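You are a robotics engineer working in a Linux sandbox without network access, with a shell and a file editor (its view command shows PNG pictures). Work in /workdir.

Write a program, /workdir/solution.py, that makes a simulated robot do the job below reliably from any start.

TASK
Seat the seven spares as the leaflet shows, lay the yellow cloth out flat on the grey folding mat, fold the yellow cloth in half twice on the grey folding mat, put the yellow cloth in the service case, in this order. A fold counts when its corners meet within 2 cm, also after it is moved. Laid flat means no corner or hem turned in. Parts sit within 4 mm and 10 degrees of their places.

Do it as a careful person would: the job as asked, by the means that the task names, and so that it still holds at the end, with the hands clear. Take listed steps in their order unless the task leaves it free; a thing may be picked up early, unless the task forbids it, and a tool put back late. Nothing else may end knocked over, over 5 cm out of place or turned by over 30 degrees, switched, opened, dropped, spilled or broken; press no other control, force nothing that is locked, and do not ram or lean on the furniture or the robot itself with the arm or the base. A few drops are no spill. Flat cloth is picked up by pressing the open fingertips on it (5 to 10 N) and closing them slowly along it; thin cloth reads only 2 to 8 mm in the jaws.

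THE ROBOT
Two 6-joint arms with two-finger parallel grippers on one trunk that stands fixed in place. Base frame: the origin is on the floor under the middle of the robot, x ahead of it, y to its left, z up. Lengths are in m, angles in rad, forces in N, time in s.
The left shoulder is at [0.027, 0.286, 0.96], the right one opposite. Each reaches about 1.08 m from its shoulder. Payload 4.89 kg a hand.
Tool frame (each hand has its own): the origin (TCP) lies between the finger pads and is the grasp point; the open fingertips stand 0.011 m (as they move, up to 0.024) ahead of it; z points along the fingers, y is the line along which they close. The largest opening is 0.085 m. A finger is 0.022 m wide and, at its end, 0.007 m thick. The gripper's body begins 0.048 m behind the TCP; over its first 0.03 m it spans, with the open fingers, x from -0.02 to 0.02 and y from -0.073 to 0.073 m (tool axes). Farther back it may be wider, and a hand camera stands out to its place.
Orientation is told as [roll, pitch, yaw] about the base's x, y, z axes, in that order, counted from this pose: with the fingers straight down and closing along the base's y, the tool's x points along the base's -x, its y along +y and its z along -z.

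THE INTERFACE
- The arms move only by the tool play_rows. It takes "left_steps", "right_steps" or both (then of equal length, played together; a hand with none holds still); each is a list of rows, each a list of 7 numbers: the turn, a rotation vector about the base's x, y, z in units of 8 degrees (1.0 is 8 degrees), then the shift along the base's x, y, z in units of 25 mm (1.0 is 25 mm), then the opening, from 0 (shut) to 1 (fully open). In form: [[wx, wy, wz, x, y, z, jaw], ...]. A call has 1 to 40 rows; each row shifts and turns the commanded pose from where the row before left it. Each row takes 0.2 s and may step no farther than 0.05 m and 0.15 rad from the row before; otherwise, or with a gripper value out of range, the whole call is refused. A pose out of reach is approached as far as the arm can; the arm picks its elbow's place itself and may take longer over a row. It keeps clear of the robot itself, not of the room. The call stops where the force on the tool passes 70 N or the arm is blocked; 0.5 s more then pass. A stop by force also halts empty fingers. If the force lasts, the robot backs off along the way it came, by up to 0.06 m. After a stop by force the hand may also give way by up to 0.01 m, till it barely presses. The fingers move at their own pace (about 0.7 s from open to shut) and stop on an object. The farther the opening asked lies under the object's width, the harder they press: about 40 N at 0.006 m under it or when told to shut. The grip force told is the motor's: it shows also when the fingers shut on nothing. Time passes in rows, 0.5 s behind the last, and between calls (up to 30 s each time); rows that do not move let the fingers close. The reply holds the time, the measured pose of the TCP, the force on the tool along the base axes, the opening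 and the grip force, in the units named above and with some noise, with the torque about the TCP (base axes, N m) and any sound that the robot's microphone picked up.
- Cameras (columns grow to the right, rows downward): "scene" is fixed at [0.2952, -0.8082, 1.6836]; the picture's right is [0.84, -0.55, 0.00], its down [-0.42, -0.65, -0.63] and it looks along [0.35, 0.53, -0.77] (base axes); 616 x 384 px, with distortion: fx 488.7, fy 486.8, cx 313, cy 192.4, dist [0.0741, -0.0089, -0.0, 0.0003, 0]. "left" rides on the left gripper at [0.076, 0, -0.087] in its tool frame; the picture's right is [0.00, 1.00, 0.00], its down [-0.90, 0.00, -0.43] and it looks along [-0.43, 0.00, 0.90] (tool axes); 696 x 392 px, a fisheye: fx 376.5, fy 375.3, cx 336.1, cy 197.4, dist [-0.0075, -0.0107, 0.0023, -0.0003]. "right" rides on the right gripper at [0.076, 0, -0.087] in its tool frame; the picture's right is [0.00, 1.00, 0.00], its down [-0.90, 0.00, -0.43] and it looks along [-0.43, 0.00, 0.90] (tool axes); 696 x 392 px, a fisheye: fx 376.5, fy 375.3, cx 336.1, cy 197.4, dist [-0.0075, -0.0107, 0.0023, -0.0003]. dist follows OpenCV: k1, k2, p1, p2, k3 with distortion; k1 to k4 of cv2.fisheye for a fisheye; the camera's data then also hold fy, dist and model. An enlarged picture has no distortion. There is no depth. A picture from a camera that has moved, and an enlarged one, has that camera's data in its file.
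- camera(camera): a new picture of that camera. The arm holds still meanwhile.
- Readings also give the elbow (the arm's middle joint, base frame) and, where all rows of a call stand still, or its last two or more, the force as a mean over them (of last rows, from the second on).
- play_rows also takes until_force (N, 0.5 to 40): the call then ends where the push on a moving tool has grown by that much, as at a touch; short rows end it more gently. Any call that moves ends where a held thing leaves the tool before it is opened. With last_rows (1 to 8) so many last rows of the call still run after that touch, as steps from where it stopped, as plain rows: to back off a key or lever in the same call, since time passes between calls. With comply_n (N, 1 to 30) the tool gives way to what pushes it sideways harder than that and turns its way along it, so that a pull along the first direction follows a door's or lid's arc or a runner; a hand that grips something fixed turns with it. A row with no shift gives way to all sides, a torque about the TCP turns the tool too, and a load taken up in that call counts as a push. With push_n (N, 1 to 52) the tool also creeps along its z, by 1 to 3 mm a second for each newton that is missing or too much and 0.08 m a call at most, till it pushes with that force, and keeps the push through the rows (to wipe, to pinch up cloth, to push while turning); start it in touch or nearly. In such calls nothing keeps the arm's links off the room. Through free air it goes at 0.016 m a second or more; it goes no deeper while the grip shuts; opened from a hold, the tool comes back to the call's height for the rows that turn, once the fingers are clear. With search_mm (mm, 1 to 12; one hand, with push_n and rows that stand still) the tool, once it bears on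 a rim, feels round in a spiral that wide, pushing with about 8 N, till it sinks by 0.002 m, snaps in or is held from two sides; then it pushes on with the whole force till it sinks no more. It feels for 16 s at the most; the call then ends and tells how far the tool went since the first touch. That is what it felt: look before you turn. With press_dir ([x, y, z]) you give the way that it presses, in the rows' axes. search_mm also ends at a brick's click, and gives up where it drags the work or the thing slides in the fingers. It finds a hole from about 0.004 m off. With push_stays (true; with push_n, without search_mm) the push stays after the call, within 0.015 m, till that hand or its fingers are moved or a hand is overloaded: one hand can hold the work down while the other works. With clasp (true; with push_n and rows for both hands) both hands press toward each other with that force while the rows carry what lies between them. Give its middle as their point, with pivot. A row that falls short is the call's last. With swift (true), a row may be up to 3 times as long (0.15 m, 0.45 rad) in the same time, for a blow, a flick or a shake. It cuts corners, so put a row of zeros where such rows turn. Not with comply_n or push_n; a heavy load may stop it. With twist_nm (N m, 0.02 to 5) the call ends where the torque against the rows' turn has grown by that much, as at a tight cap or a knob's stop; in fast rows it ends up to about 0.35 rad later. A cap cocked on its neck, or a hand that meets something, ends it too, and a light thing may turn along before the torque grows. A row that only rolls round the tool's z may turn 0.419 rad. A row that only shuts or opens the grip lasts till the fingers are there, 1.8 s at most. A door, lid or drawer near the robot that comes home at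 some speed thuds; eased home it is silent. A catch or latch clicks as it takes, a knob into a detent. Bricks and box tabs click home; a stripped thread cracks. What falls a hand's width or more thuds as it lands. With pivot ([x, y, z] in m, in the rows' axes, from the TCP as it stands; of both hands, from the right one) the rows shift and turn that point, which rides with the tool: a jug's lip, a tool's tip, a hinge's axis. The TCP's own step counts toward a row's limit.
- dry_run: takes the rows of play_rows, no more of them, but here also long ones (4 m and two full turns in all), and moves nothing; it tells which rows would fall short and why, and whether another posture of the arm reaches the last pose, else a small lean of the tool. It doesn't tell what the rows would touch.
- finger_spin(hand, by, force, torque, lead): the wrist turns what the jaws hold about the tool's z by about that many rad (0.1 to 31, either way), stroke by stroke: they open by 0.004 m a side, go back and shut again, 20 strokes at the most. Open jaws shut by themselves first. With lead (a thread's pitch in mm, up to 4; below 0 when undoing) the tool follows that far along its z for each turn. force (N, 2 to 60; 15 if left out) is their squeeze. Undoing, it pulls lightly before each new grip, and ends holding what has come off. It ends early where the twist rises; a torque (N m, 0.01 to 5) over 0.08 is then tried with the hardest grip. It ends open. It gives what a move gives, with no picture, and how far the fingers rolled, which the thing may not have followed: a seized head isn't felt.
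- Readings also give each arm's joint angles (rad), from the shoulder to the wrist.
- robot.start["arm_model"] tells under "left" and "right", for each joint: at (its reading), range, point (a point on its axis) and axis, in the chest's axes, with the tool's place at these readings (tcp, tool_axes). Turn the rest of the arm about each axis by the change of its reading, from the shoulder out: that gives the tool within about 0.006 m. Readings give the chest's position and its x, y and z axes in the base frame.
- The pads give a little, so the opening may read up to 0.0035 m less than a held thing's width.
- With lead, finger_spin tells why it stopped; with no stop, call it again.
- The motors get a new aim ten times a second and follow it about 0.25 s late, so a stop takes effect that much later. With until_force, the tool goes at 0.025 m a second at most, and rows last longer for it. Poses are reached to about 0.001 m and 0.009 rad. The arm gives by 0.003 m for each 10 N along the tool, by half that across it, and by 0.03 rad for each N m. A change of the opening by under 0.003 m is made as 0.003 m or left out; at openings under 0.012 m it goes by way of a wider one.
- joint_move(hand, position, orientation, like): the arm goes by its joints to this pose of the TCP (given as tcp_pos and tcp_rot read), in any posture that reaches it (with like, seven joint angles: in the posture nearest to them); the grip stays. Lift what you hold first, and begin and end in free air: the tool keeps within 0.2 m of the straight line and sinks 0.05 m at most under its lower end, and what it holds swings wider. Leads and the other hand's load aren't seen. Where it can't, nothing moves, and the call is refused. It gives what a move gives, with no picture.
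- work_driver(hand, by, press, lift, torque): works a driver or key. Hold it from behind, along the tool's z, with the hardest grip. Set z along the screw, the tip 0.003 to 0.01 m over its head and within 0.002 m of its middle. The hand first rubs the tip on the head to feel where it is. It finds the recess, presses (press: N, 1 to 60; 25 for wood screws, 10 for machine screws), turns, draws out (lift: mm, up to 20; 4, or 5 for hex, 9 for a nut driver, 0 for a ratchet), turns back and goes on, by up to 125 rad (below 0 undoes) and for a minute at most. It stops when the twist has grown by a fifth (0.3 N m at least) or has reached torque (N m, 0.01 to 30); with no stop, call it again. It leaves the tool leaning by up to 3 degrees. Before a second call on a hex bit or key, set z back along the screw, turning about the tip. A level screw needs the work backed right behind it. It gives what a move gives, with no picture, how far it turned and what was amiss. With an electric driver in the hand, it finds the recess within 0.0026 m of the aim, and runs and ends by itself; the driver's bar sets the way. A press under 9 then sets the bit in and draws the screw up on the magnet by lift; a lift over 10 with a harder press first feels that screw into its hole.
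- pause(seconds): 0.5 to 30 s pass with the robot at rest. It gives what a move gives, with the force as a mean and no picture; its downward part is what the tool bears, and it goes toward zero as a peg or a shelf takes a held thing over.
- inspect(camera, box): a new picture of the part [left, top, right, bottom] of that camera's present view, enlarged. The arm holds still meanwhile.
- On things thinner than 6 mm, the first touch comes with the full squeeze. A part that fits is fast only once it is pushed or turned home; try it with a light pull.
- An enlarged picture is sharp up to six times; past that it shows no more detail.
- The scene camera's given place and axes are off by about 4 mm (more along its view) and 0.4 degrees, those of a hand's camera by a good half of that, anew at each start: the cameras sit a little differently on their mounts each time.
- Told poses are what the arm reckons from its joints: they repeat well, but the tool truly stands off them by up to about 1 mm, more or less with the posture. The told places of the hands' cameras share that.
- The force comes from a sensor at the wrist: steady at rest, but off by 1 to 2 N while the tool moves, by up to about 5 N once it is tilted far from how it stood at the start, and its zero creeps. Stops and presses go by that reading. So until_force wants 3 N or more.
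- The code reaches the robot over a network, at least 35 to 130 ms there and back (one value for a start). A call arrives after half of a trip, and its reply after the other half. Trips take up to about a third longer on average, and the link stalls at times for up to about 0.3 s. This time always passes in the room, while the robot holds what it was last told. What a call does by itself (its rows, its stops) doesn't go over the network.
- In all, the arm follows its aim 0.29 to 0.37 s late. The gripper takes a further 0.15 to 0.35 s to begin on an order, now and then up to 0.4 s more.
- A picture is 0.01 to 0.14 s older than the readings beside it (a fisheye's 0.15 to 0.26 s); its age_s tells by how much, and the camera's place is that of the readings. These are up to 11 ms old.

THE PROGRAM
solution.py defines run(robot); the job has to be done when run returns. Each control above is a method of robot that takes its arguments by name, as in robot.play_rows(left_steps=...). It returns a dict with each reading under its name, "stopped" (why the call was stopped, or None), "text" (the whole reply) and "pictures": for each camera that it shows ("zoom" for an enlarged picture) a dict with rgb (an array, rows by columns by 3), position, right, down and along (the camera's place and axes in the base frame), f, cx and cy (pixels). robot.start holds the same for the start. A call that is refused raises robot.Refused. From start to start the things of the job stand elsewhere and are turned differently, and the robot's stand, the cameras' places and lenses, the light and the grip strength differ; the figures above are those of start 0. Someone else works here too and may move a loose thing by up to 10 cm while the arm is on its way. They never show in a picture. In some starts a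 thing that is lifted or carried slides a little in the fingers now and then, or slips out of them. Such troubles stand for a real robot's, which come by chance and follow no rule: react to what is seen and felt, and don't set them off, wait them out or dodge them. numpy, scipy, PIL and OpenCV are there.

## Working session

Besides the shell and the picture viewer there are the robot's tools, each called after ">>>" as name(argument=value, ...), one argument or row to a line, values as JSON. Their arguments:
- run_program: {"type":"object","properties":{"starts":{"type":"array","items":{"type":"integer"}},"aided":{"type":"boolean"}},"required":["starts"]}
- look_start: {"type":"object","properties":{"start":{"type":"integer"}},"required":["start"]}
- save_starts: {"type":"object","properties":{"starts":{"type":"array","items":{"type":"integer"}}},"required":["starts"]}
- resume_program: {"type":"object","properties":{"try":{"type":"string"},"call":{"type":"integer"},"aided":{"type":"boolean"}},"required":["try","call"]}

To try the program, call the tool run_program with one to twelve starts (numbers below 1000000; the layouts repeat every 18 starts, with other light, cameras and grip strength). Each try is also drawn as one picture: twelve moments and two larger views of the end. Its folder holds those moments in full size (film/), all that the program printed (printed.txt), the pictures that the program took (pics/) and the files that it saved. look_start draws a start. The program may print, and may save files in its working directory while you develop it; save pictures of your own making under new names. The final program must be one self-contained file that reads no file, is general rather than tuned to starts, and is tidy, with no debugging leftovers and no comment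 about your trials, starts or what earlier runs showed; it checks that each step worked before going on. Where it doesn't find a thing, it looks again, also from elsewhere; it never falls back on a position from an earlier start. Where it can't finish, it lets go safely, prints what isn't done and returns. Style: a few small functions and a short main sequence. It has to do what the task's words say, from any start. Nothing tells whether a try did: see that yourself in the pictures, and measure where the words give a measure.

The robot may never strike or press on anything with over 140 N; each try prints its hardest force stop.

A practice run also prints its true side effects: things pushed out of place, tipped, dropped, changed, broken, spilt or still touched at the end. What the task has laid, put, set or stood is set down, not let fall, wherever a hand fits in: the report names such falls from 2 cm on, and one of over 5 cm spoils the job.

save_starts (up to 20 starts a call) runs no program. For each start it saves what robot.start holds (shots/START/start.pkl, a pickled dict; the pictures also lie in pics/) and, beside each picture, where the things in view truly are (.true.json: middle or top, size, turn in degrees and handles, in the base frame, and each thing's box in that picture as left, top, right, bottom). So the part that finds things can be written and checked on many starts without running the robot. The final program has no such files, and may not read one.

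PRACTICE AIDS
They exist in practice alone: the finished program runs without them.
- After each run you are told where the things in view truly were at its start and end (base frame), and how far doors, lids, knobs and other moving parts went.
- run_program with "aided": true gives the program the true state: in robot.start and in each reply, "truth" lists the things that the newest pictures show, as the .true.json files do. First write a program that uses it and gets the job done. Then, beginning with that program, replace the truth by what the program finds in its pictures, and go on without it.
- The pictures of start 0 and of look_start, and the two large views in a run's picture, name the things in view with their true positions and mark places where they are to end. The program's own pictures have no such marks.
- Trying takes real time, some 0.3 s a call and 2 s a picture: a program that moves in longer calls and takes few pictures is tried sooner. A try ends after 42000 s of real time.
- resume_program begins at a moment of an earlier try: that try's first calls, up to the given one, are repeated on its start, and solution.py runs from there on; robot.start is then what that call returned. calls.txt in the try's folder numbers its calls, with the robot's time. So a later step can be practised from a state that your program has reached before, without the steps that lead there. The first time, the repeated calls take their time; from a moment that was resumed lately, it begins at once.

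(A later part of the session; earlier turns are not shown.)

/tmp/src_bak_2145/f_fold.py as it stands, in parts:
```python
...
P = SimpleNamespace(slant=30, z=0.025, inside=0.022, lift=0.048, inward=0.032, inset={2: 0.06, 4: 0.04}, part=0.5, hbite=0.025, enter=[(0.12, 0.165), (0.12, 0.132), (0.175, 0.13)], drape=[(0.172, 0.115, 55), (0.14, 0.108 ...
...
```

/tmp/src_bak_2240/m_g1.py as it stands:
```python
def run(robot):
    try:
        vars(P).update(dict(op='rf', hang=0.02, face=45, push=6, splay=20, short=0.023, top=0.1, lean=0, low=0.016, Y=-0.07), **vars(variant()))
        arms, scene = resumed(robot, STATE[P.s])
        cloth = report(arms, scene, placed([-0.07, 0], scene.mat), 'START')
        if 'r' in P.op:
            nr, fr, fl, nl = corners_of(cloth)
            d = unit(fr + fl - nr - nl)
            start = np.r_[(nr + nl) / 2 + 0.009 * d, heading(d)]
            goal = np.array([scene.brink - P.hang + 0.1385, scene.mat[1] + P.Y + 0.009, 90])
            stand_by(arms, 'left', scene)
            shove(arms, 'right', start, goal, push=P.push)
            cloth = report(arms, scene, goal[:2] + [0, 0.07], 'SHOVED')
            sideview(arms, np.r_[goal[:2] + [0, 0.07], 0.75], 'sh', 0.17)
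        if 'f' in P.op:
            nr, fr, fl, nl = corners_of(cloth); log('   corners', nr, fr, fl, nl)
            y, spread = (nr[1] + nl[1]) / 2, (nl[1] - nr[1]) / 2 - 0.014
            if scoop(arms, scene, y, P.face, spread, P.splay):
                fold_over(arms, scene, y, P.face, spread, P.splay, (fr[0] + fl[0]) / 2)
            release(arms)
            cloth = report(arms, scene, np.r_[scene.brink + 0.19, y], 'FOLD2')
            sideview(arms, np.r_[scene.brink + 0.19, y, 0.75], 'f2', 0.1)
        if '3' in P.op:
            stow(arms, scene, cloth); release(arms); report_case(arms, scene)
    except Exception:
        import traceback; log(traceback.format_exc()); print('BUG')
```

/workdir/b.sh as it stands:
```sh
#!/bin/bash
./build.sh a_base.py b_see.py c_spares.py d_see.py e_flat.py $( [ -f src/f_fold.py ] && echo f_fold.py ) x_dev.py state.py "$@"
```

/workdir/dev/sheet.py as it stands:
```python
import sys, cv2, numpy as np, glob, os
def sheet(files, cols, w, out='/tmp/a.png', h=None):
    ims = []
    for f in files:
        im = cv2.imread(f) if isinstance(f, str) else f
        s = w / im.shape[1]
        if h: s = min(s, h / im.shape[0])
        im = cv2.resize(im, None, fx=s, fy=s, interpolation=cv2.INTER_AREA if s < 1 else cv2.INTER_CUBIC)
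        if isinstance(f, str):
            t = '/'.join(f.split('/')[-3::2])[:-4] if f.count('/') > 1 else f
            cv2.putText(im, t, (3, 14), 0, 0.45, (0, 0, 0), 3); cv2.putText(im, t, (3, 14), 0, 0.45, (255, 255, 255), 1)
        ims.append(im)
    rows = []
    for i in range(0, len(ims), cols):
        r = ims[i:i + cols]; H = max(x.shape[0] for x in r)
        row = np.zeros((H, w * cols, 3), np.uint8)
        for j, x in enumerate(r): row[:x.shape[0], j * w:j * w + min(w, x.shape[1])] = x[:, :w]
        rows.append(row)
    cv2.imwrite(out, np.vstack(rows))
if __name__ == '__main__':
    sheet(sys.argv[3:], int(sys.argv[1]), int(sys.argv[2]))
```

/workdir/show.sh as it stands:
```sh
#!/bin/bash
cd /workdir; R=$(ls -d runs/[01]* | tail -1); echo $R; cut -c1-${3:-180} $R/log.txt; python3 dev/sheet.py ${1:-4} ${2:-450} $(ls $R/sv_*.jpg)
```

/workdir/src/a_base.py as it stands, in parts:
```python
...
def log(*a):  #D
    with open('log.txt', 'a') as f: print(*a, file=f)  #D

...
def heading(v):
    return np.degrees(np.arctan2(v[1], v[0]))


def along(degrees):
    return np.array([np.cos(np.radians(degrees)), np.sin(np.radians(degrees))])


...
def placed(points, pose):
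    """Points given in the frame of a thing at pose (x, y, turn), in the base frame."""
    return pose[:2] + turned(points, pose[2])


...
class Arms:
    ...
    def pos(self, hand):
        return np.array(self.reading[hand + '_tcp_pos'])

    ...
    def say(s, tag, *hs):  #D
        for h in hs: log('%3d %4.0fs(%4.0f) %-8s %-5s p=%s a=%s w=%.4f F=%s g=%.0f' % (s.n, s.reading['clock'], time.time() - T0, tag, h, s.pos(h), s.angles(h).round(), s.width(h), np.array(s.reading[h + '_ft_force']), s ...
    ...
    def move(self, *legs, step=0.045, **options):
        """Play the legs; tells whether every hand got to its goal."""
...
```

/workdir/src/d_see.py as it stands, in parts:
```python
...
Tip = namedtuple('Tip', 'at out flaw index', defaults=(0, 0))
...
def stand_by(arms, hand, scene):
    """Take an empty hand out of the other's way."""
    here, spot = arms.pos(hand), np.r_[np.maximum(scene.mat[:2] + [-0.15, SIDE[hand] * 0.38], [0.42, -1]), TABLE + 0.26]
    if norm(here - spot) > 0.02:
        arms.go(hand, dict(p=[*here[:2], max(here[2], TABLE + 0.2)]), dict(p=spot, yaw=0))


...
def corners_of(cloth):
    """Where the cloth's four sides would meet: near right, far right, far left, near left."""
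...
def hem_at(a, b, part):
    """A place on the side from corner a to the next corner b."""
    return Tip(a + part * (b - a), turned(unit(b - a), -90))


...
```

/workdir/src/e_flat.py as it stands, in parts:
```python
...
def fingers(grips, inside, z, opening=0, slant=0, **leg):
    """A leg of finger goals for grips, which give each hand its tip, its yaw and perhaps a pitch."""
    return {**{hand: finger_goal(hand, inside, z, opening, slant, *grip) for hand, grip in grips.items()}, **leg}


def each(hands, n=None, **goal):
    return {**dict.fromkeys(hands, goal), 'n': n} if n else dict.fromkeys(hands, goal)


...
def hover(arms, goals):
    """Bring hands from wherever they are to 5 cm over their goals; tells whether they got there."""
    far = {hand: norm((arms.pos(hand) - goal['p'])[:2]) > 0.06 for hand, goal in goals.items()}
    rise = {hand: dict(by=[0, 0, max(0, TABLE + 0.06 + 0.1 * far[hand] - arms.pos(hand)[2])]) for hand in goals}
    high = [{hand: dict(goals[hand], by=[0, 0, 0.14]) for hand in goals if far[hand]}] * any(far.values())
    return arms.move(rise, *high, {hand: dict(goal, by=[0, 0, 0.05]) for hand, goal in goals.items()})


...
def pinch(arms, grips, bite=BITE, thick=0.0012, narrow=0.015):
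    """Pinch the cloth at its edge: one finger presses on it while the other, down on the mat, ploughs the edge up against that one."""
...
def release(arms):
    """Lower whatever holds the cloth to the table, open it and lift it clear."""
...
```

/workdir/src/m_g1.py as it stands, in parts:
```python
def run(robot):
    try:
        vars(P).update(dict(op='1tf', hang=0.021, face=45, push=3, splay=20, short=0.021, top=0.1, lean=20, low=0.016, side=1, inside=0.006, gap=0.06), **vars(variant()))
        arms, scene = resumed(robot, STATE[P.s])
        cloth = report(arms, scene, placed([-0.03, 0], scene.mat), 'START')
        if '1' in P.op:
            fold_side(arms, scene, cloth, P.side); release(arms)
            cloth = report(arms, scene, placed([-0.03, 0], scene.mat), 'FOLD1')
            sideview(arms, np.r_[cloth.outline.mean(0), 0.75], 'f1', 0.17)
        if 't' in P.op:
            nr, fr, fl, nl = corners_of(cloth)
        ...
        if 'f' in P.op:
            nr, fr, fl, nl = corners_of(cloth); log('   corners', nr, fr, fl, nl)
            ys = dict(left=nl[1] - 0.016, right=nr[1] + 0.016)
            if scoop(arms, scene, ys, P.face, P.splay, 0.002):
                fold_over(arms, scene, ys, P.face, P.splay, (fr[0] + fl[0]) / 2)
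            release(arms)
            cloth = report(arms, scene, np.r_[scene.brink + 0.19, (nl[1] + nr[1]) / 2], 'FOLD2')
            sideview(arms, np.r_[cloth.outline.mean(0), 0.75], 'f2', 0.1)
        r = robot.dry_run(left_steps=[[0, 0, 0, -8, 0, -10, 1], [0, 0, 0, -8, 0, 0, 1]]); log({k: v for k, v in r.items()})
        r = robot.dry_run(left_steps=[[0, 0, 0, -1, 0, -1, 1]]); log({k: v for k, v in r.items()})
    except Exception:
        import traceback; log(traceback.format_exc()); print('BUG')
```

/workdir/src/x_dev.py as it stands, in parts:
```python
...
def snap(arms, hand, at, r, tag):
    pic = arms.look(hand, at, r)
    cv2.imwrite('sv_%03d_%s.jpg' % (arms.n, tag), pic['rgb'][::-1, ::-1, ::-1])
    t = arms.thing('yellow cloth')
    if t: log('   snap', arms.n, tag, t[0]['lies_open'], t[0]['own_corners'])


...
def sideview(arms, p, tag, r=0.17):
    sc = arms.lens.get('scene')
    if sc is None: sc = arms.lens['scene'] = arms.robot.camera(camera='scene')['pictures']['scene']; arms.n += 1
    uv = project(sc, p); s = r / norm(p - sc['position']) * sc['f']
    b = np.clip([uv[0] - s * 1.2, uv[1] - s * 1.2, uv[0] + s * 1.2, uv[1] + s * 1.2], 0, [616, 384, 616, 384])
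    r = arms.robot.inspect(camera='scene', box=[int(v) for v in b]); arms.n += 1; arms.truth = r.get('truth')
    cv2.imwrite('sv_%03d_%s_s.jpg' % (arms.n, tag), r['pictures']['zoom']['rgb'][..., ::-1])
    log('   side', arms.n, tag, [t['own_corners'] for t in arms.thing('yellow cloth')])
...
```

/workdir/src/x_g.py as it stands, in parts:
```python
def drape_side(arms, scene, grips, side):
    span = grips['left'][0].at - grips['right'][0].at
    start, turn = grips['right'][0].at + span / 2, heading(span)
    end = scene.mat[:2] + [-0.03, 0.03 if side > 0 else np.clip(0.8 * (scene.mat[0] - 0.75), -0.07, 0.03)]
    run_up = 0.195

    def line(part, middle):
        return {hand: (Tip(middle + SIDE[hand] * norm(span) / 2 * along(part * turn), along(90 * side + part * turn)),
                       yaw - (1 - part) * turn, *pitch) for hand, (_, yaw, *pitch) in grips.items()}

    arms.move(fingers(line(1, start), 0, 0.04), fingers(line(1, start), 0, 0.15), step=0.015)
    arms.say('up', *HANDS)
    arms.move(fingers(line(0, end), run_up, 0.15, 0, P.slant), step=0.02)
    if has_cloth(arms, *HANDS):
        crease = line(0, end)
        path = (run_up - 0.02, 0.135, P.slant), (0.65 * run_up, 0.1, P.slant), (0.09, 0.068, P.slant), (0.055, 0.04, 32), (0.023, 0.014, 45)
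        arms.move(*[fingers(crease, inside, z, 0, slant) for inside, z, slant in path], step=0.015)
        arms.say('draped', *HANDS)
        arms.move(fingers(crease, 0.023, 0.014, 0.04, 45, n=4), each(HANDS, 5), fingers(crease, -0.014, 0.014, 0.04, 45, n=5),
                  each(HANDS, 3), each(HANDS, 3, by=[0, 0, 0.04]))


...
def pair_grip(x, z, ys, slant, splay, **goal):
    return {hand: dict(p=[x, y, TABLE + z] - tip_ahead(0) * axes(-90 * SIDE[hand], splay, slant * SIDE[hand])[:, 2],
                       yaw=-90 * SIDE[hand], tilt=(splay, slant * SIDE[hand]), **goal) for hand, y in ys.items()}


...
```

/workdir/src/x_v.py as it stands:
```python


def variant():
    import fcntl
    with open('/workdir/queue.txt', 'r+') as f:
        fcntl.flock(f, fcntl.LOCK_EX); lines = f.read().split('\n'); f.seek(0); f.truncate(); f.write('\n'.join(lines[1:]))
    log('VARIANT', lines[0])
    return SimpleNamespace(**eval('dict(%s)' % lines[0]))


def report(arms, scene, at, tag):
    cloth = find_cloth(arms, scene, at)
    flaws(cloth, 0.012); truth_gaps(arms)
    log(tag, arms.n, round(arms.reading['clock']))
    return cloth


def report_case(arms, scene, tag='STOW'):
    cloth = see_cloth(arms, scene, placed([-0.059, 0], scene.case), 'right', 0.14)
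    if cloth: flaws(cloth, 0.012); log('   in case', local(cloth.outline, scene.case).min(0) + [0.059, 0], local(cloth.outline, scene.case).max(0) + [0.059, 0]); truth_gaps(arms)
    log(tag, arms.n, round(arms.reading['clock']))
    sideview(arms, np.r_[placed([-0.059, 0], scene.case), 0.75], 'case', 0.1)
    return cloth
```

View /tmp/a.png

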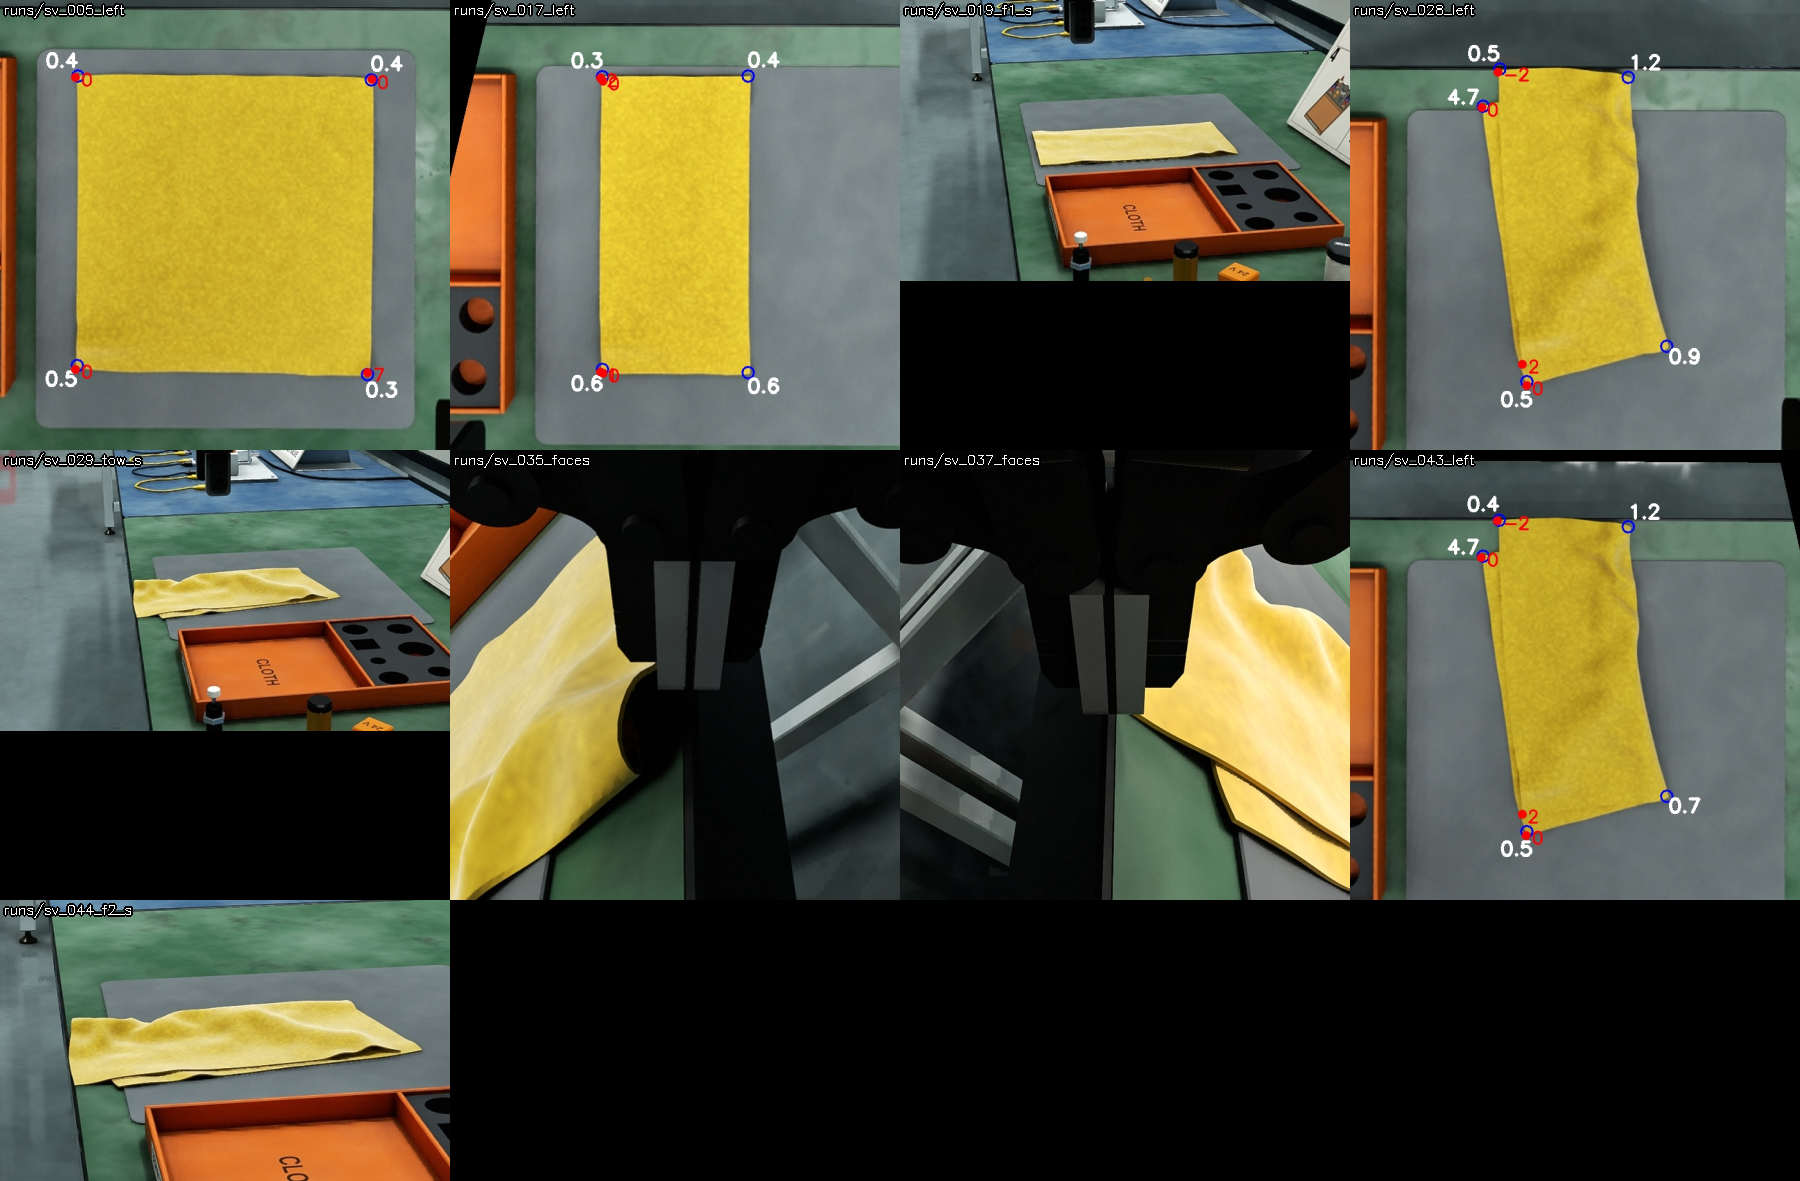

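```bash
cd /workdir && python3 - <<'EOF'
s=open('src/x_g.py').read()
s=s.replace("end = scene.mat[:2] + [-0.03, 0.03 if side > 0 else np.clip(0.8 * (scene.mat[0] - 0.75), -0.07, 0.03)]",
"end = np.array([scene.brink - P.hang + 0.1385, scene.mat[1] + (0.03 if side > 0 else np.clip(0.8 * (scene.mat[0] - 0.8), -0.07, 0.03))])")
open('src/x_g.py','w').write(s)
s=open('src/m_g1.py').read()
s=s.replace("""        r = robot.dry_run(left_steps=[[0, 0, 0, -8, 0, -10, 1], [0, 0, 0, -8, 0, 0, 1]]); log({k: v for k, v in r.items()})
        r = robot.dry_run(left_steps=[[0, 0, 0, -1, 0, -1, 1]]); log({k: v for k, v in r.items()})
""","""        if 'd' in P.op:
            for b, y, sl in (0.435, 0.3, 45), (0.3, 0.2, 45), (1.3, 0.2, 0):
                rows, _ = arms.rows([pair_grip(b - 0.025, 0.06, {'left': y}, sl, 0)], 0.045)
                r = robot.dry_run(left_steps=rows['left']); log({k: v for k, v in r.items() if k != 'truth'})
""")
open('src/m_g1.py','w').write(s)
EOF
./b.sh x_v.py x_g.py m_g1.py && echo "s=61, op='1fd'" > queue.txt
```

```text
1799 solution.py
```

>>> resume_program(
  try="098_start61",
  call=151,
  aided=true,
)

```text
start 61: the program ran to its end; ended at 362 s after 44 calls; force stops 0; side effects: none; picture: runs/101_start61/film.png
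truly, at the start (base frame, m): oil bottle middle [0.706, -0.586, 0.782], turned 12.0 degrees; grease pot middle [0.834, -0.428, 0.762], turned 146.0 degrees; filter cartridge middle [0.678, -0.408, 0.764], turned -180.0 degrees; spare relay middle [0.714, -0.457, 0.762], turned 127.0 degrees; shock absorber middle [0.579, -0.393, 0.77], turned -14.0 degrees; suction cup middle [0.63, -0.455, 0.761], turned 70.0 degrees; suction cup middle [0.784, -0.562, 0.761], turned -161.0 degrees; yellow cloth middle [0.682, 0.306, 0.756], its own corners [[0.669, 0.399, 0.741], [0.664, 0.311, 0.741], [0.666, 0.165, 0.743], [0.779, 0.339, 0.741]], 31% lying open; grey folding mat top [0.738, 0.043, 0.742], turned -90.0 degrees; case top [0.661, -0.25, 0.744], turned -90.0 degrees; service case middle [0.72, -0.25, 0.752], turned -90.0 degrees
truly, at the end (base frame, m): oil bottle middle [0.706, -0.586, 0.782], turned 12.0 degrees; grease pot middle [0.834, -0.428, 0.762], turned 146.0 degrees; filter cartridge middle [0.678, -0.408, 0.764], turned -180.0 degrees; spare relay middle [0.714, -0.457, 0.762], turned 127.0 degrees; shock absorber middle [0.579, -0.393, 0.77], turned -14.0 degrees; suction cup middle [0.63, -0.455, 0.761], turned 70.0 degrees; suction cup middle [0.784, -0.562, 0.761], turned -161.0 degrees; yellow cloth middle [0.71, -0.007, 0.747], its own corners [[0.781, -0.072, 0.746], [0.776, -0.068, 0.748], [0.773, -0.07, 0.743], [0.771, -0.071, 0.744]], 27% lying open; grey folding mat top [0.738, 0.043, 0.742], turned -90.0 degrees; case top [0.661, -0.25, 0.744], turned -90.0 degrees; service case middle [0.72, -0.25, 0.752], turned -90.0 degrees
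```

```bash
cd /workdir && ./show.sh 4 450 700
```

```text
runs/101_start61
VARIANT s=61, op='1fd'
   cloth 5 left area 1.02 1.0 [[0.585, -0.097, 0.743], [0.587, 0.18, 0.743], [0.861, 0.176, 0.75], [0.858, -0.097, 0.743]]
   flaws [] sides [0.2764 0.2741 0.2777 0.2762] diag [0.391 0.39 ]
   GAPS [277, 273, 274, 273, 388, 388] 2d [277, 273, 274, 273, 388, 388] z [0. 0. 7. 0.] 1.0
START 5 278
  9  296s(  53) gathered left  p=[0.8484 0.0398 0.7816] a=[-1.  1. -0.] w=0.0022 F=[ 0.2  0.8 -0.5] g=30
  9  296s(  53) gathered right p=[0.5937 0.0431 0.7833] a=[-1.  1. -0.] w=0.0022 F=[-0.1 -0.1 -1.6] g=30
 10  299s(  62) up       left  p=[0.8484 0.0409 0.9165] a=[-0.  1.  0.] w=0.0022 F=[-0.2  0.1 -1.1] g=30
 10  299s(  62) up       right p=[0.5937 0.0434 0.9167] a=[-1.  1. -0.] w=0.0022 F=[-0.2 -0.3 -1.3] g=30
 12  306s(  84) draped   left  p=[0.7639 0.0676 0.7778] a=[ -0.   1. -45.] w=0.0022 F=[ 1.1  1.4 -0.4] g=30
 12  306s(  84) draped   right p=[0.5087 0.0676 0.778 ] a=[  0.   1. -45.] w=0.0022 F=[-0.7  0.2 -0.2] g=29
   cloth 17 left area 0.51 0.51 [[0.499, -0.072, 0.736], [0.501, -0.069, 0.734], [0.775, -0.071, 0.743], [0.773, -0.073, 0.744]]
   flaws [] sides [0.2773 0.1384 0.2754 0.1381] diag [0.31  0.308]
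   GAPS [4, 3, 274, 274, 276, 272] 2d [4, 3, 274, 274, 276, 272] z [-7. -9.  0.  1.] 0.51
FOLD1 17 319
   side 19 f1 [[[0.499, -0.072, 0.736], [0.501, -0.069, 0.734], [0.775, -0.071, 0.743], [0.773, -0.073, 0.744]]]
   corners [ 0.4971 -0.0726] [ 0.7743 -0.0752] [0.7753 0.0631] [0.4998 0.0654]
 23  336s( 137) faces    left  p=[0.4985 0.0575 0.7645] a=[-90.  20.  45.] w=0.0104 F=[ 1.5  0.2 -2.6] g=27
 23  336s( 137) faces    right p=[ 0.4984 -0.0646  0.7646] a=[ 90.  20. -45.] w=0.0033 F=[ 1.5  0.5 -1.5] g=4
   snap 25 faces 0.51 [[0.501, -0.071, 0.763], [0.505, -0.068, 0.757], [0.773, -0.069, 0.743], [0.769, -0.072, 0.743]]
   snap 27 faces 0.51 [[0.501, -0.071, 0.763], [0.505, -0.068, 0.757], [0.773, -0.069, 0.743], [0.769, -0.072, 0.743]]
 28  343s( 162) top      left  p=[0.6327 0.0577 0.8622] a=[-90.  20.   9.] w=0.0104 F=[ 0.2  0.4 -1.3] g=28
 28  343s( 162) top      right p=[ 0.6326 -0.0652  0.8621] a=[90. 20. -9.] w=0.0033 F=[-0.4  0.5 -1.2] g=3
   side 29 top [[[0.634, -0.072, 0.859], [0.634, -0.069, 0.853], [0.773, -0.069, 0.743], [0.769, -0.072, 0.743]]]
 30  346s( 175) over     left  p=[0.7619 0.0576 0.7775] a=[-90.  20. -20.] w=0.0104 F=[ 1.   0.7 -0.8] g=28
 30  346s( 175) over     right p=[ 0.7619 -0.0649  0.7786] a=[90. 20. 20.] w=0.0033 F=[-1.3 -0.2 -0.1] g=3
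   side 31 over [[[0.761, -0.071, 0.774], [0.758, -0.068, 0.77], [0.773, -0.069, 0.743], [0.771, -0.071, 0.744]]]
   snap 33 over 0.25 [[0.761, -0.071, 0.774], [0.758, -0.068, 0.77], [0.773, -0.069, 0.743], [0.771, -0.071, 0.744]]
   snap 35 over 0.25 [[0.761, -0.071, 0.774], [0.758, -0.068, 0.77], [0.773, -0.069, 0.743], [0.771, -0.071, 0.744]]
   cloth 40 left area 0.26 0.27 [[0.781, -0.072, 0.746], [0.776, -0.068, 0.748], [0.773, -0.07, 0.743], [0.771, -0.071, 0.744]]
   flaws [] sides [0.1408 0.1384 0.1408 0.14  ] diag [0.201 0.194]
   GAPS [7, 2, 6, 10, 9, 7] 2d [6, 2, 4, 10, 8, 6] z [3. 5. 0. 1.] 0.27
FOLD2 40 361
   side 41 f2 [[[0.781, -0.072, 0.746], [0.776, -0.068, 0.748], [0.773, -0.07, 0.743], [0.771, -0.071, 0.744]]]
{'stopped': None, 'text': "left hand would fall short: row 13, 14 (row 13: the arm would meet the robot's body; short by 0.01 m and 0.035 rad; another posture of the arm reaches the last pose)", 'left hand would fall short': "row 13, 14 (row 13: the arm would meet the robot's body; short by 0.01 m and 0.035 rad; another posture of the arm reaches the last pose)", 'pictures': {}}
{'stopped': None, 'text': "left hand would fall short: row 13, 14 (row 13: the arm would meet the robot's body; short by 0.013 m and 0.035 rad; another posture of the arm reaches the last pose)", 'left hand would fall short': "row 13, 14 (row 13: the arm would meet the robot's body; short by 0.013 m and 0.035 rad; another posture of the arm reaches the last pose)", 'pictures': {}}
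{'stopped': None, 'text': 'left hand would fall short: row 6, 7, 8, 9, 10, 11, 12, 13, 14, 15, 16, 17 (row 6: joint 3 at its end (1 is at the shoulder); short by 0.006 m and 0.017 rad; no clear posture reaches the last pose from here)', 'left hand would fall short': 'row 6, 7, 8, 9, 10, 11, 12, 13, 14, 15, 16, 17 (row 6: joint 3 at its end (1 is at the shoulder); short by 0.006 m and 0.017 rad; no clear posture reaches the last pose from here)', 'pictures': {}}
```

View /tmp/a.png

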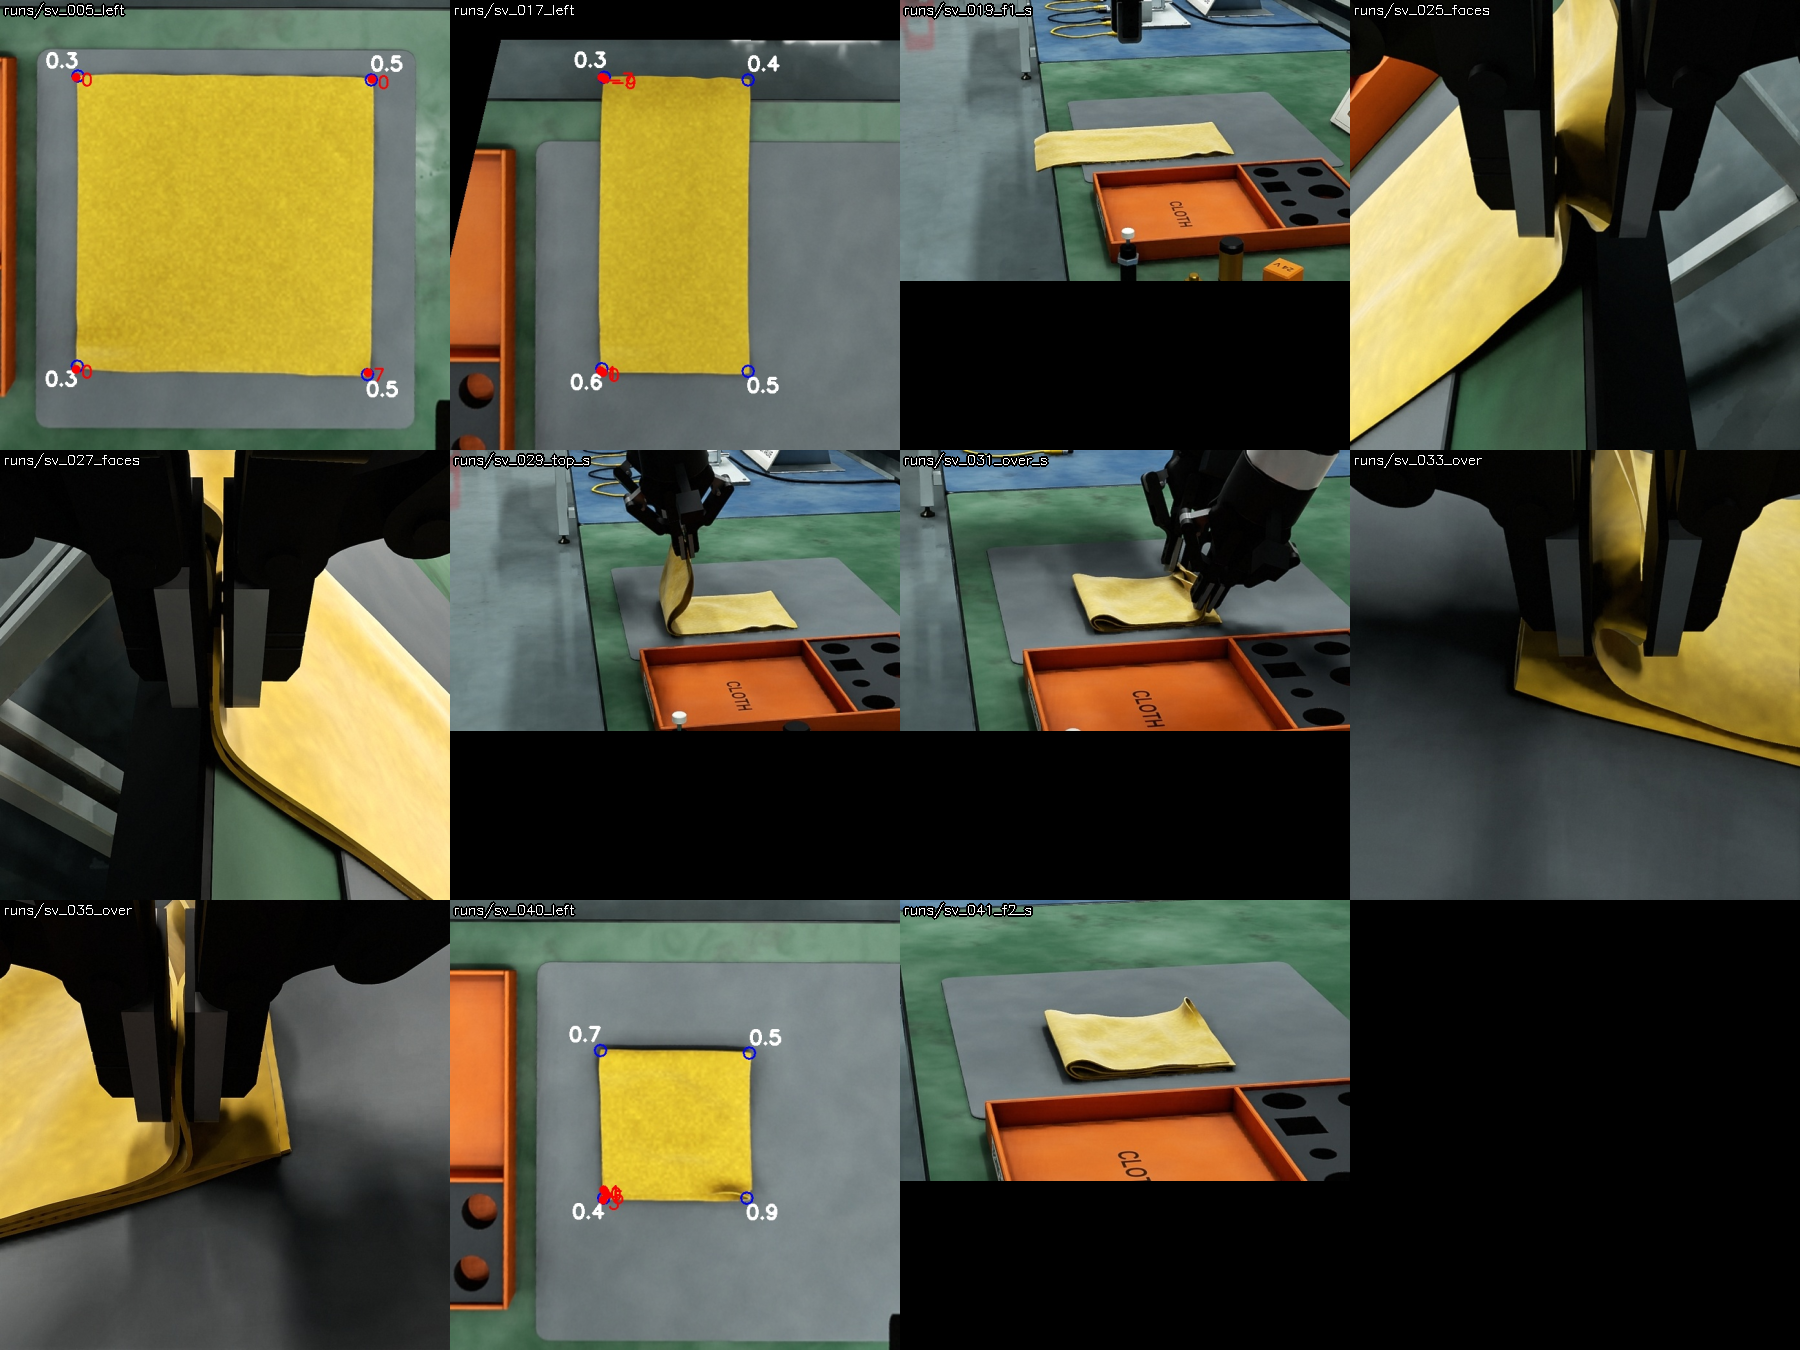

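```bash
cd /workdir && tail -50 runs/101_start61/calls.txt | cut -c1-120
```

```text
146 266.9 s play_rows
147 268.0 s pause
148 268.1 s inspect
149 271.9 s play_rows
150 273.1 s pause
151 273.1 s inspect
152 273.3 s camera
153 273.4 s camera
154 276.6 s play_rows
155 277.7 s pause
156 277.8 s inspect
157 281.3 s play_rows
158 284.1 s play_rows
159 293.8 s play_rows
160 295.8 s play_rows
161 298.6 s play_rows
162 301.1 s play_rows
163 305.5 s play_rows
164 310.3 s play_rows
165 314.6 s play_rows
166 318.1 s play_rows
167 319.2 s pause
168 319.3 s inspect
169 319.8 s camera
170 319.9 s inspect
171 324.1 s play_rows
172 325.5 s play_rows
173 327.4 s play_rows
174 336.1 s play_rows
175 337.2 s pause
176 337.3 s inspect
177 338.4 s pause
178 338.5 s inspect
179 342.6 s play_rows
180 342.7 s inspect
181 346.3 s play_rows
182 346.4 s inspect
183 347.5 s pause
184 347.6 s inspect
185 348.7 s pause
186 348.8 s inspect
187 352.0 s play_rows
188 356.1 s play_rows
189 360.0 s play_rows
190 361.1 s pause
191 361.2 s inspect
192 361.7 s inspect
193 361.8 s dry_run
194 361.9 s dry_run
195 362.0 s dry_run
```

```bash
cd /workdir && cat >> src/x_g.py <<'EOF'


def stow2(arms, scene, cloth):
    corners = corners_of(cloth)
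    tip = hem_at(corners[3], corners[0], 0.5)
    held = {'right': (tip, heading(tip.out) % 360 - 270)}
    goal = {'right': (Tip(placed([-0.059, -P.end], scene.case), along(scene.case[2] - 90)), scene.case[2])}
    stand_by(arms, 'left', scene)
    if not pinch(arms, held, P.bite, P.thick, P.narrow):
        return
    snap(arms, 'right', np.r_[tip.at, 0.76], 0.07, 'held'); sideview(arms, np.r_[tip.at + [0.06, 0], 0.76], 'held', 0.12)
    arms.move(fingers(held, 0.05, 0.06), fingers(held, 0.08, 0.11), fingers(held, 0.1, 0.15), step=0.012)
    arms.move(fingers(goal, 0.3, 0.15), step=0.02)
    arms.say('hung', 'right'); sideview(arms, np.r_[arms.pos('right')[:2], 0.82], 'hung', 0.12)
    arms.move(fingers(goal, 0.28, 0.13), fingers(goal, 0.2, 0.08), fingers(goal, 0.06, 0.06), step=0.015)
    sideview(arms, np.r_[arms.pos('right')[:2], 0.78], 'drag', 0.14)
    arms.move(fingers(goal, 0.008, 0.035), step=0.01)
    arms.move(fingers(goal, 0, 0.011), step=0.005, until_force=5)
    arms.say('stowed', 'right'); sideview(arms, np.r_[arms.pos('right')[:2] + [0, 0.05], 0.76], 'in', 0.12)
    arms.move(fingers(goal, -0.022, 0.013, 0.026, n=4), each(goal, 4), each(goal, 4, by=[0, 0, 0.07]))
EOF
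python3 - <<'EOF'
s=open('/workdir/src/m_g1.py').read()
s=s.replace("        if 'd' in P.op:","        if '3' in P.op:\n            stow2(arms, scene, cloth); release(arms); report_case(arms, scene)\n        if 'd' in P.op:").replace("gap=0.06)","gap=0.06, end=0.04)")
open('/workdir/src/m_g1.py','w').write(s)
EOF
./b.sh x_v.py x_g.py m_g1.py && echo "s=61, op='3', bite=0.045, thick=0.0078" > queue.txt
```

```text
1821 solution.py
```

>>> resume_program(
  try="101_start61",
  call=191,
  aided=true,
)

```text
start 61: the program ran to its end; ended at 405 s after 30 calls; force stops 0; side effects: none; picture: runs/102_start61/film.png
truly, at the start (base frame, m): oil bottle middle [0.706, -0.586, 0.782], turned 12.0 degrees; grease pot middle [0.834, -0.428, 0.762], turned 146.0 degrees; filter cartridge middle [0.678, -0.408, 0.764], turned -180.0 degrees; spare relay middle [0.714, -0.457, 0.762], turned 127.0 degrees; shock absorber middle [0.579, -0.393, 0.77], turned -14.0 degrees; suction cup middle [0.63, -0.455, 0.761], turned 70.0 degrees; suction cup middle [0.784, -0.562, 0.761], turned -161.0 degrees; yellow cloth middle [0.682, 0.306, 0.756], its own corners [[0.669, 0.399, 0.741], [0.664, 0.311, 0.741], [0.666, 0.165, 0.743], [0.779, 0.339, 0.741]], 31% lying open; grey folding mat top [0.738, 0.043, 0.742], turned -90.0 degrees; case top [0.661, -0.25, 0.744], turned -90.0 degrees; service case middle [0.72, -0.25, 0.752], turned -90.0 degrees
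truly, at the end (base frame, m): oil bottle middle [0.706, -0.586, 0.782], turned 12.0 degrees; grease pot middle [0.834, -0.428, 0.762], turned 146.0 degrees; filter cartridge middle [0.678, -0.408, 0.764], turned -180.0 degrees; spare relay middle [0.714, -0.457, 0.762], turned 127.0 degrees; shock absorber middle [0.579, -0.393, 0.77], turned -14.0 degrees; suction cup middle [0.63, -0.455, 0.761], turned 70.0 degrees; suction cup middle [0.784, -0.562, 0.761], turned -161.0 degrees; yellow cloth middle [0.66, -0.252, 0.748], its own corners [[0.716, -0.183, 0.749], [0.719, -0.196, 0.751], [0.726, -0.183, 0.745], [0.726, -0.181, 0.746]], 27% lying open; grey folding mat top [0.738, 0.043, 0.742], turned -90.0 degrees; case top [0.661, -0.25, 0.744], turned -90.0 degrees; service case middle [0.72, -0.25, 0.752], turned -90.0 degrees; yellow plug middle [0.712, 0.714, 0.747], turned -90.0 degrees
```

```bash
cd /workdir && ./show.sh 4 450 200
```

```text
runs/102_start61
VARIANT s=61, op='3', bite=0.045, thick=0.0078
   cloth 5 left area 0.26 0.27 [[0.781, -0.072, 0.746], [0.776, -0.068, 0.748], [0.773, -0.07, 0.743], [0.771, -0.071, 0.744]]
   flaws [] sides [0.1403 0.1384 0.1407 0.1408] diag [0.201 0.195]
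   GAPS [7, 2, 6, 10, 9, 7] 2d [6, 2, 4, 10, 8, 6] z [3. 5. 0. 1.] 0.27
START 5 364
   edge right [-0.4]
 12  380s( 225) shut     right p=[ 0.6708 -0.0062  0.768 ] a=[-91.   0.  17.] w=0.0104 F=[-4.9 -1.5  5.4] g=27
 13  381s( 230) pinch    right p=[ 0.6717 -0.0057  0.7761] a=[-91.   0.  17.] w=0.0104 F=[ 0.6  0.  -1.4] g=27
   snap 15 held 0.24 [[0.783, -0.072, 0.746], [0.776, -0.068, 0.748], [0.774, -0.07, 0.743], [0.773, -0.072, 0.744]]
   side 17 held [[[0.783, -0.072, 0.746], [0.776, -0.068, 0.748], [0.774, -0.07, 0.743], [0.773, -0.072, 0.744]]]
 19  389s( 261) hung     right p=[0.6608 0.0089 0.9167] a=[ 0. -0. -0.] w=0.0037 F=[ 0.   0.5 -0.6] g=7
   side 20 hung [[[0.709, 0.004, 0.774], [0.716, 0.022, 0.792], [0.711, -0.02, 0.768], [0.713, -0.011, 0.769]]]
   side 22 drag [[[0.718, -0.129, 0.763], [0.72, -0.143, 0.77], [0.727, -0.143, 0.744], [0.727, -0.141, 0.745]]]
 24  398s( 301) stowed   right p=[ 0.6616 -0.2919  0.7798] a=[ 0. -0.  0.] w=0.0037 F=[-0.9  0.3  1.8] g=8
   side 25 in [[[0.716, -0.183, 0.749], [0.719, -0.196, 0.751], [0.726, -0.182, 0.745], [0.725, -0.18, 0.746]]]
   cloth 29 right area 0.27 0.27 [[0.716, -0.183, 0.749], [0.719, -0.196, 0.751], [0.726, -0.183, 0.745], [0.726, -0.181, 0.746]]
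   flaws [] sides [0.1393 0.1439 0.1441 0.141 ] diag [0.197 0.205]
   in case [-0.0744 -0.0731] [0.0744 0.0708]
   GAPS [13, 2, 16, 11, 11, 17] 2d [13, 2, 15, 10, 10, 17] z [6. 8. 2. 3.] 0.27
STOW 29 404
   side 30 case [[[0.716, -0.183, 0.749], [0.719, -0.196, 0.751], [0.726, -0.183, 0.745], [0.726, -0.181, 0.746]]]
```

View /tmp/a.png

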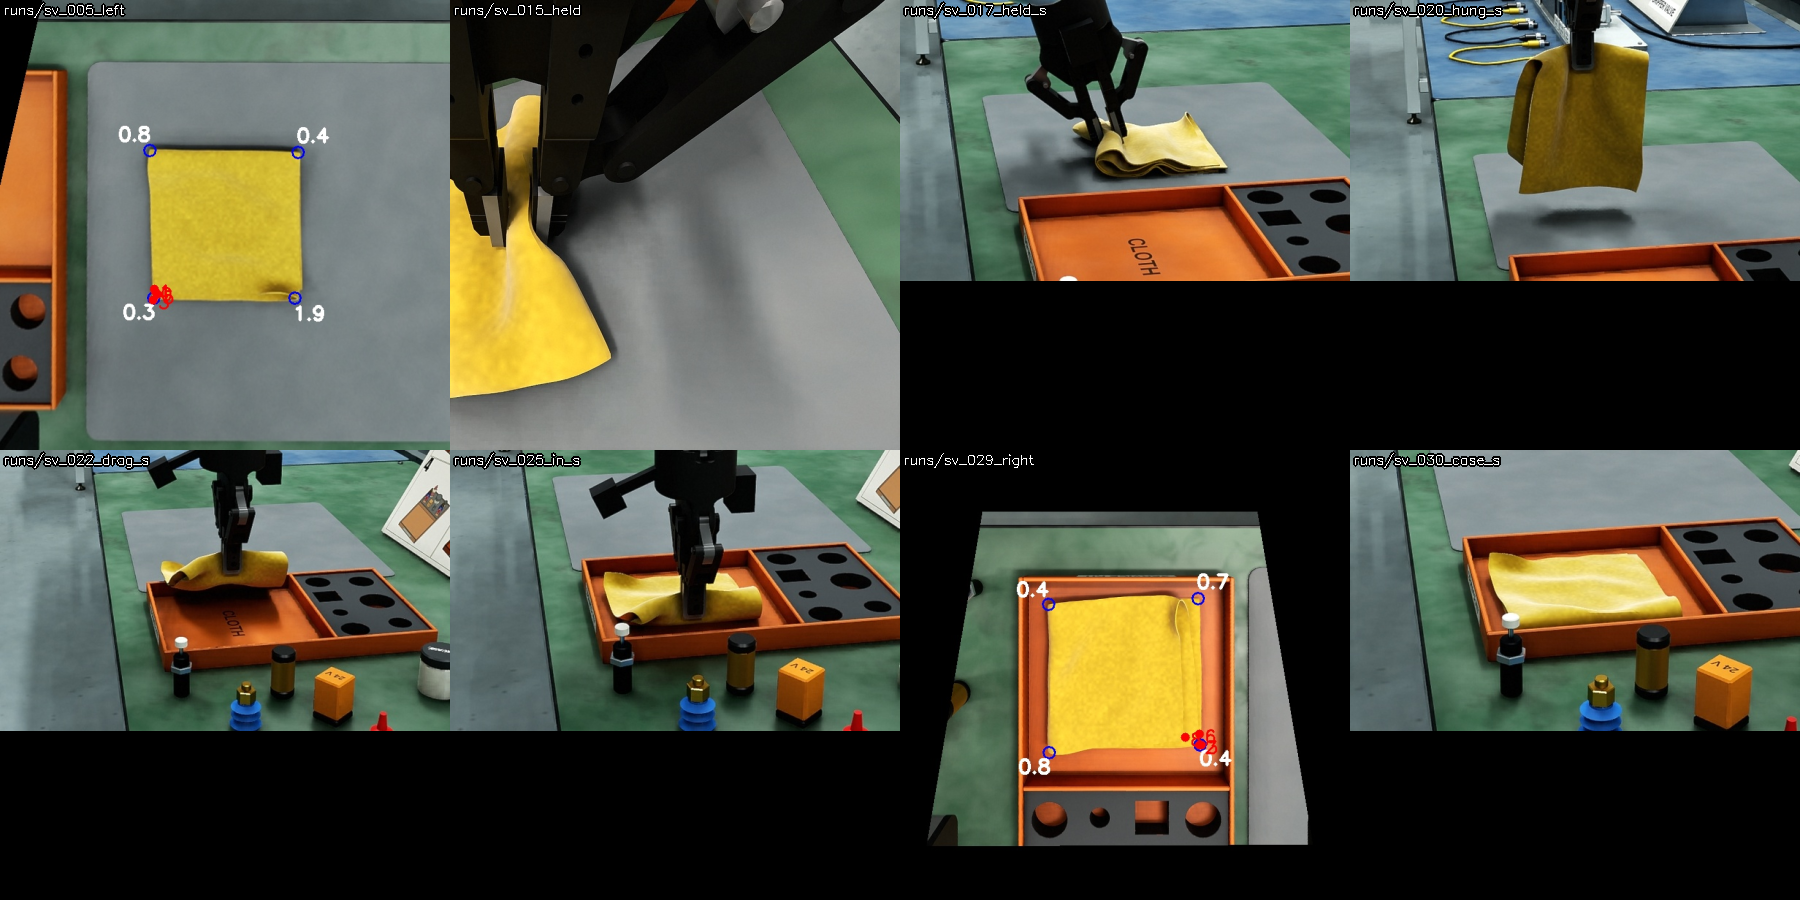

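```bash
cd /workdir && python3 - <<'EOF'
s=open('src/x_g.py').read()
s=s.replace("""    if not pinch(arms, held, P.bite, P.thick, P.narrow):
        return
""","""    if P.grip == 'plough' and not pinch(arms, held, P.bite, P.thick, P.narrow):
        return
    if P.grip == 'spade':
        sl = P.face
        hover(arms, fingers(held, -0.015, 0.003, 0.04, sl))
        arms.move(fingers(held, -0.015, 0.012, 0.04, sl, step=0.02))
        arms.move(fingers(held, -0.015, -0.006, 0.04, sl, step=0.002), until_force=3)
        z0 = arms.pos('right')[2] - fingers(held, -0.015, 0, 0.04, sl)['right']['p'][2]; log('   z0', z0); arms.say('down', 'right')
        for k, (i, z) in enumerate(P.path):
            arms.move(fingers(held, i, z0 + z, 0.04, sl, step=0.005))
            snap(arms, 'right', np.r_[tip.at, 0.755], 0.05, 'sp%d' % k)
        arms.move(fingers(held, i + 0.01, z0 + z + 0.007, 0.012, sl, n=6), each(held, w=0), each(held, 2))
        arms.say('spade', 'right')
""")
s=s.replace("arms.move(fingers(held, 0.05, 0.06), fingers","arms.move(fingers(held, 0.05, 0.06, 0, 25 * (P.grip == 'spade')), fingers")
open('src/x_g.py','w').write(s)
s=open('src/m_g1.py').read()
s=s.replace("end=0.04)","end=0.04, grip='plough')")
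open('src/m_g1.py','w').write(s)
EOF
./b.sh x_v.py x_g.py m_g1.py && cat > queue.txt <<'EOF'
s=61, op='3', bite=0.06, thick=0.0078, end=0.03
s=61, op='3', grip='spade', path=[(0.004,0.001),(0.012,0.014),(0.022,0.003)], end=0.042
EOF
```

```text
1832 solution.py
```

>>> resume_program(
  try="101_start61",
  call=191,
  aided=true,
)

```text
start 61: the program ran to its end; ended at 405 s after 30 calls; force stops 0; side effects: none; picture: runs/103_start61/film.png
truly, at the start (base frame, m): oil bottle middle [0.706, -0.586, 0.782], turned 12.0 degrees; grease pot middle [0.834, -0.428, 0.762], turned 146.0 degrees; filter cartridge middle [0.678, -0.408, 0.764], turned -180.0 degrees; spare relay middle [0.714, -0.457, 0.762], turned 127.0 degrees; shock absorber middle [0.579, -0.393, 0.77], turned -14.0 degrees; suction cup middle [0.63, -0.455, 0.761], turned 70.0 degrees; suction cup middle [0.784, -0.562, 0.761], turned -161.0 degrees; yellow cloth middle [0.682, 0.306, 0.756], its own corners [[0.669, 0.399, 0.741], [0.664, 0.311, 0.741], [0.666, 0.165, 0.743], [0.779, 0.339, 0.741]], 31% lying open; grey folding mat top [0.738, 0.043, 0.742], turned -90.0 degrees; case top [0.661, -0.25, 0.744], turned -90.0 degrees; service case middle [0.72, -0.25, 0.752], turned -90.0 degrees
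truly, at the end (base frame, m): oil bottle middle [0.706, -0.586, 0.782], turned 12.0 degrees; grease pot middle [0.834, -0.428, 0.762], turned 146.0 degrees; filter cartridge middle [0.678, -0.408, 0.764], turned -180.0 degrees; spare relay middle [0.714, -0.457, 0.762], turned 127.0 degrees; shock absorber middle [0.579, -0.393, 0.77], turned -14.0 degrees; suction cup middle [0.63, -0.455, 0.761], turned 70.0 degrees; suction cup middle [0.784, -0.562, 0.761], turned -161.0 degrees; yellow cloth middle [0.658, -0.261, 0.751], its own corners [[0.714, -0.188, 0.748], [0.714, -0.194, 0.751], [0.716, -0.195, 0.745], [0.716, -0.197, 0.747]], 24% lying open; grey folding mat top [0.738, 0.043, 0.742], turned -90.0 degrees; case top [0.661, -0.25, 0.744], turned -90.0 degrees; service case middle [0.72, -0.25, 0.752], turned -90.0 degrees; yellow plug middle [0.712, 0.714, 0.747], turned -90.0 degrees
```

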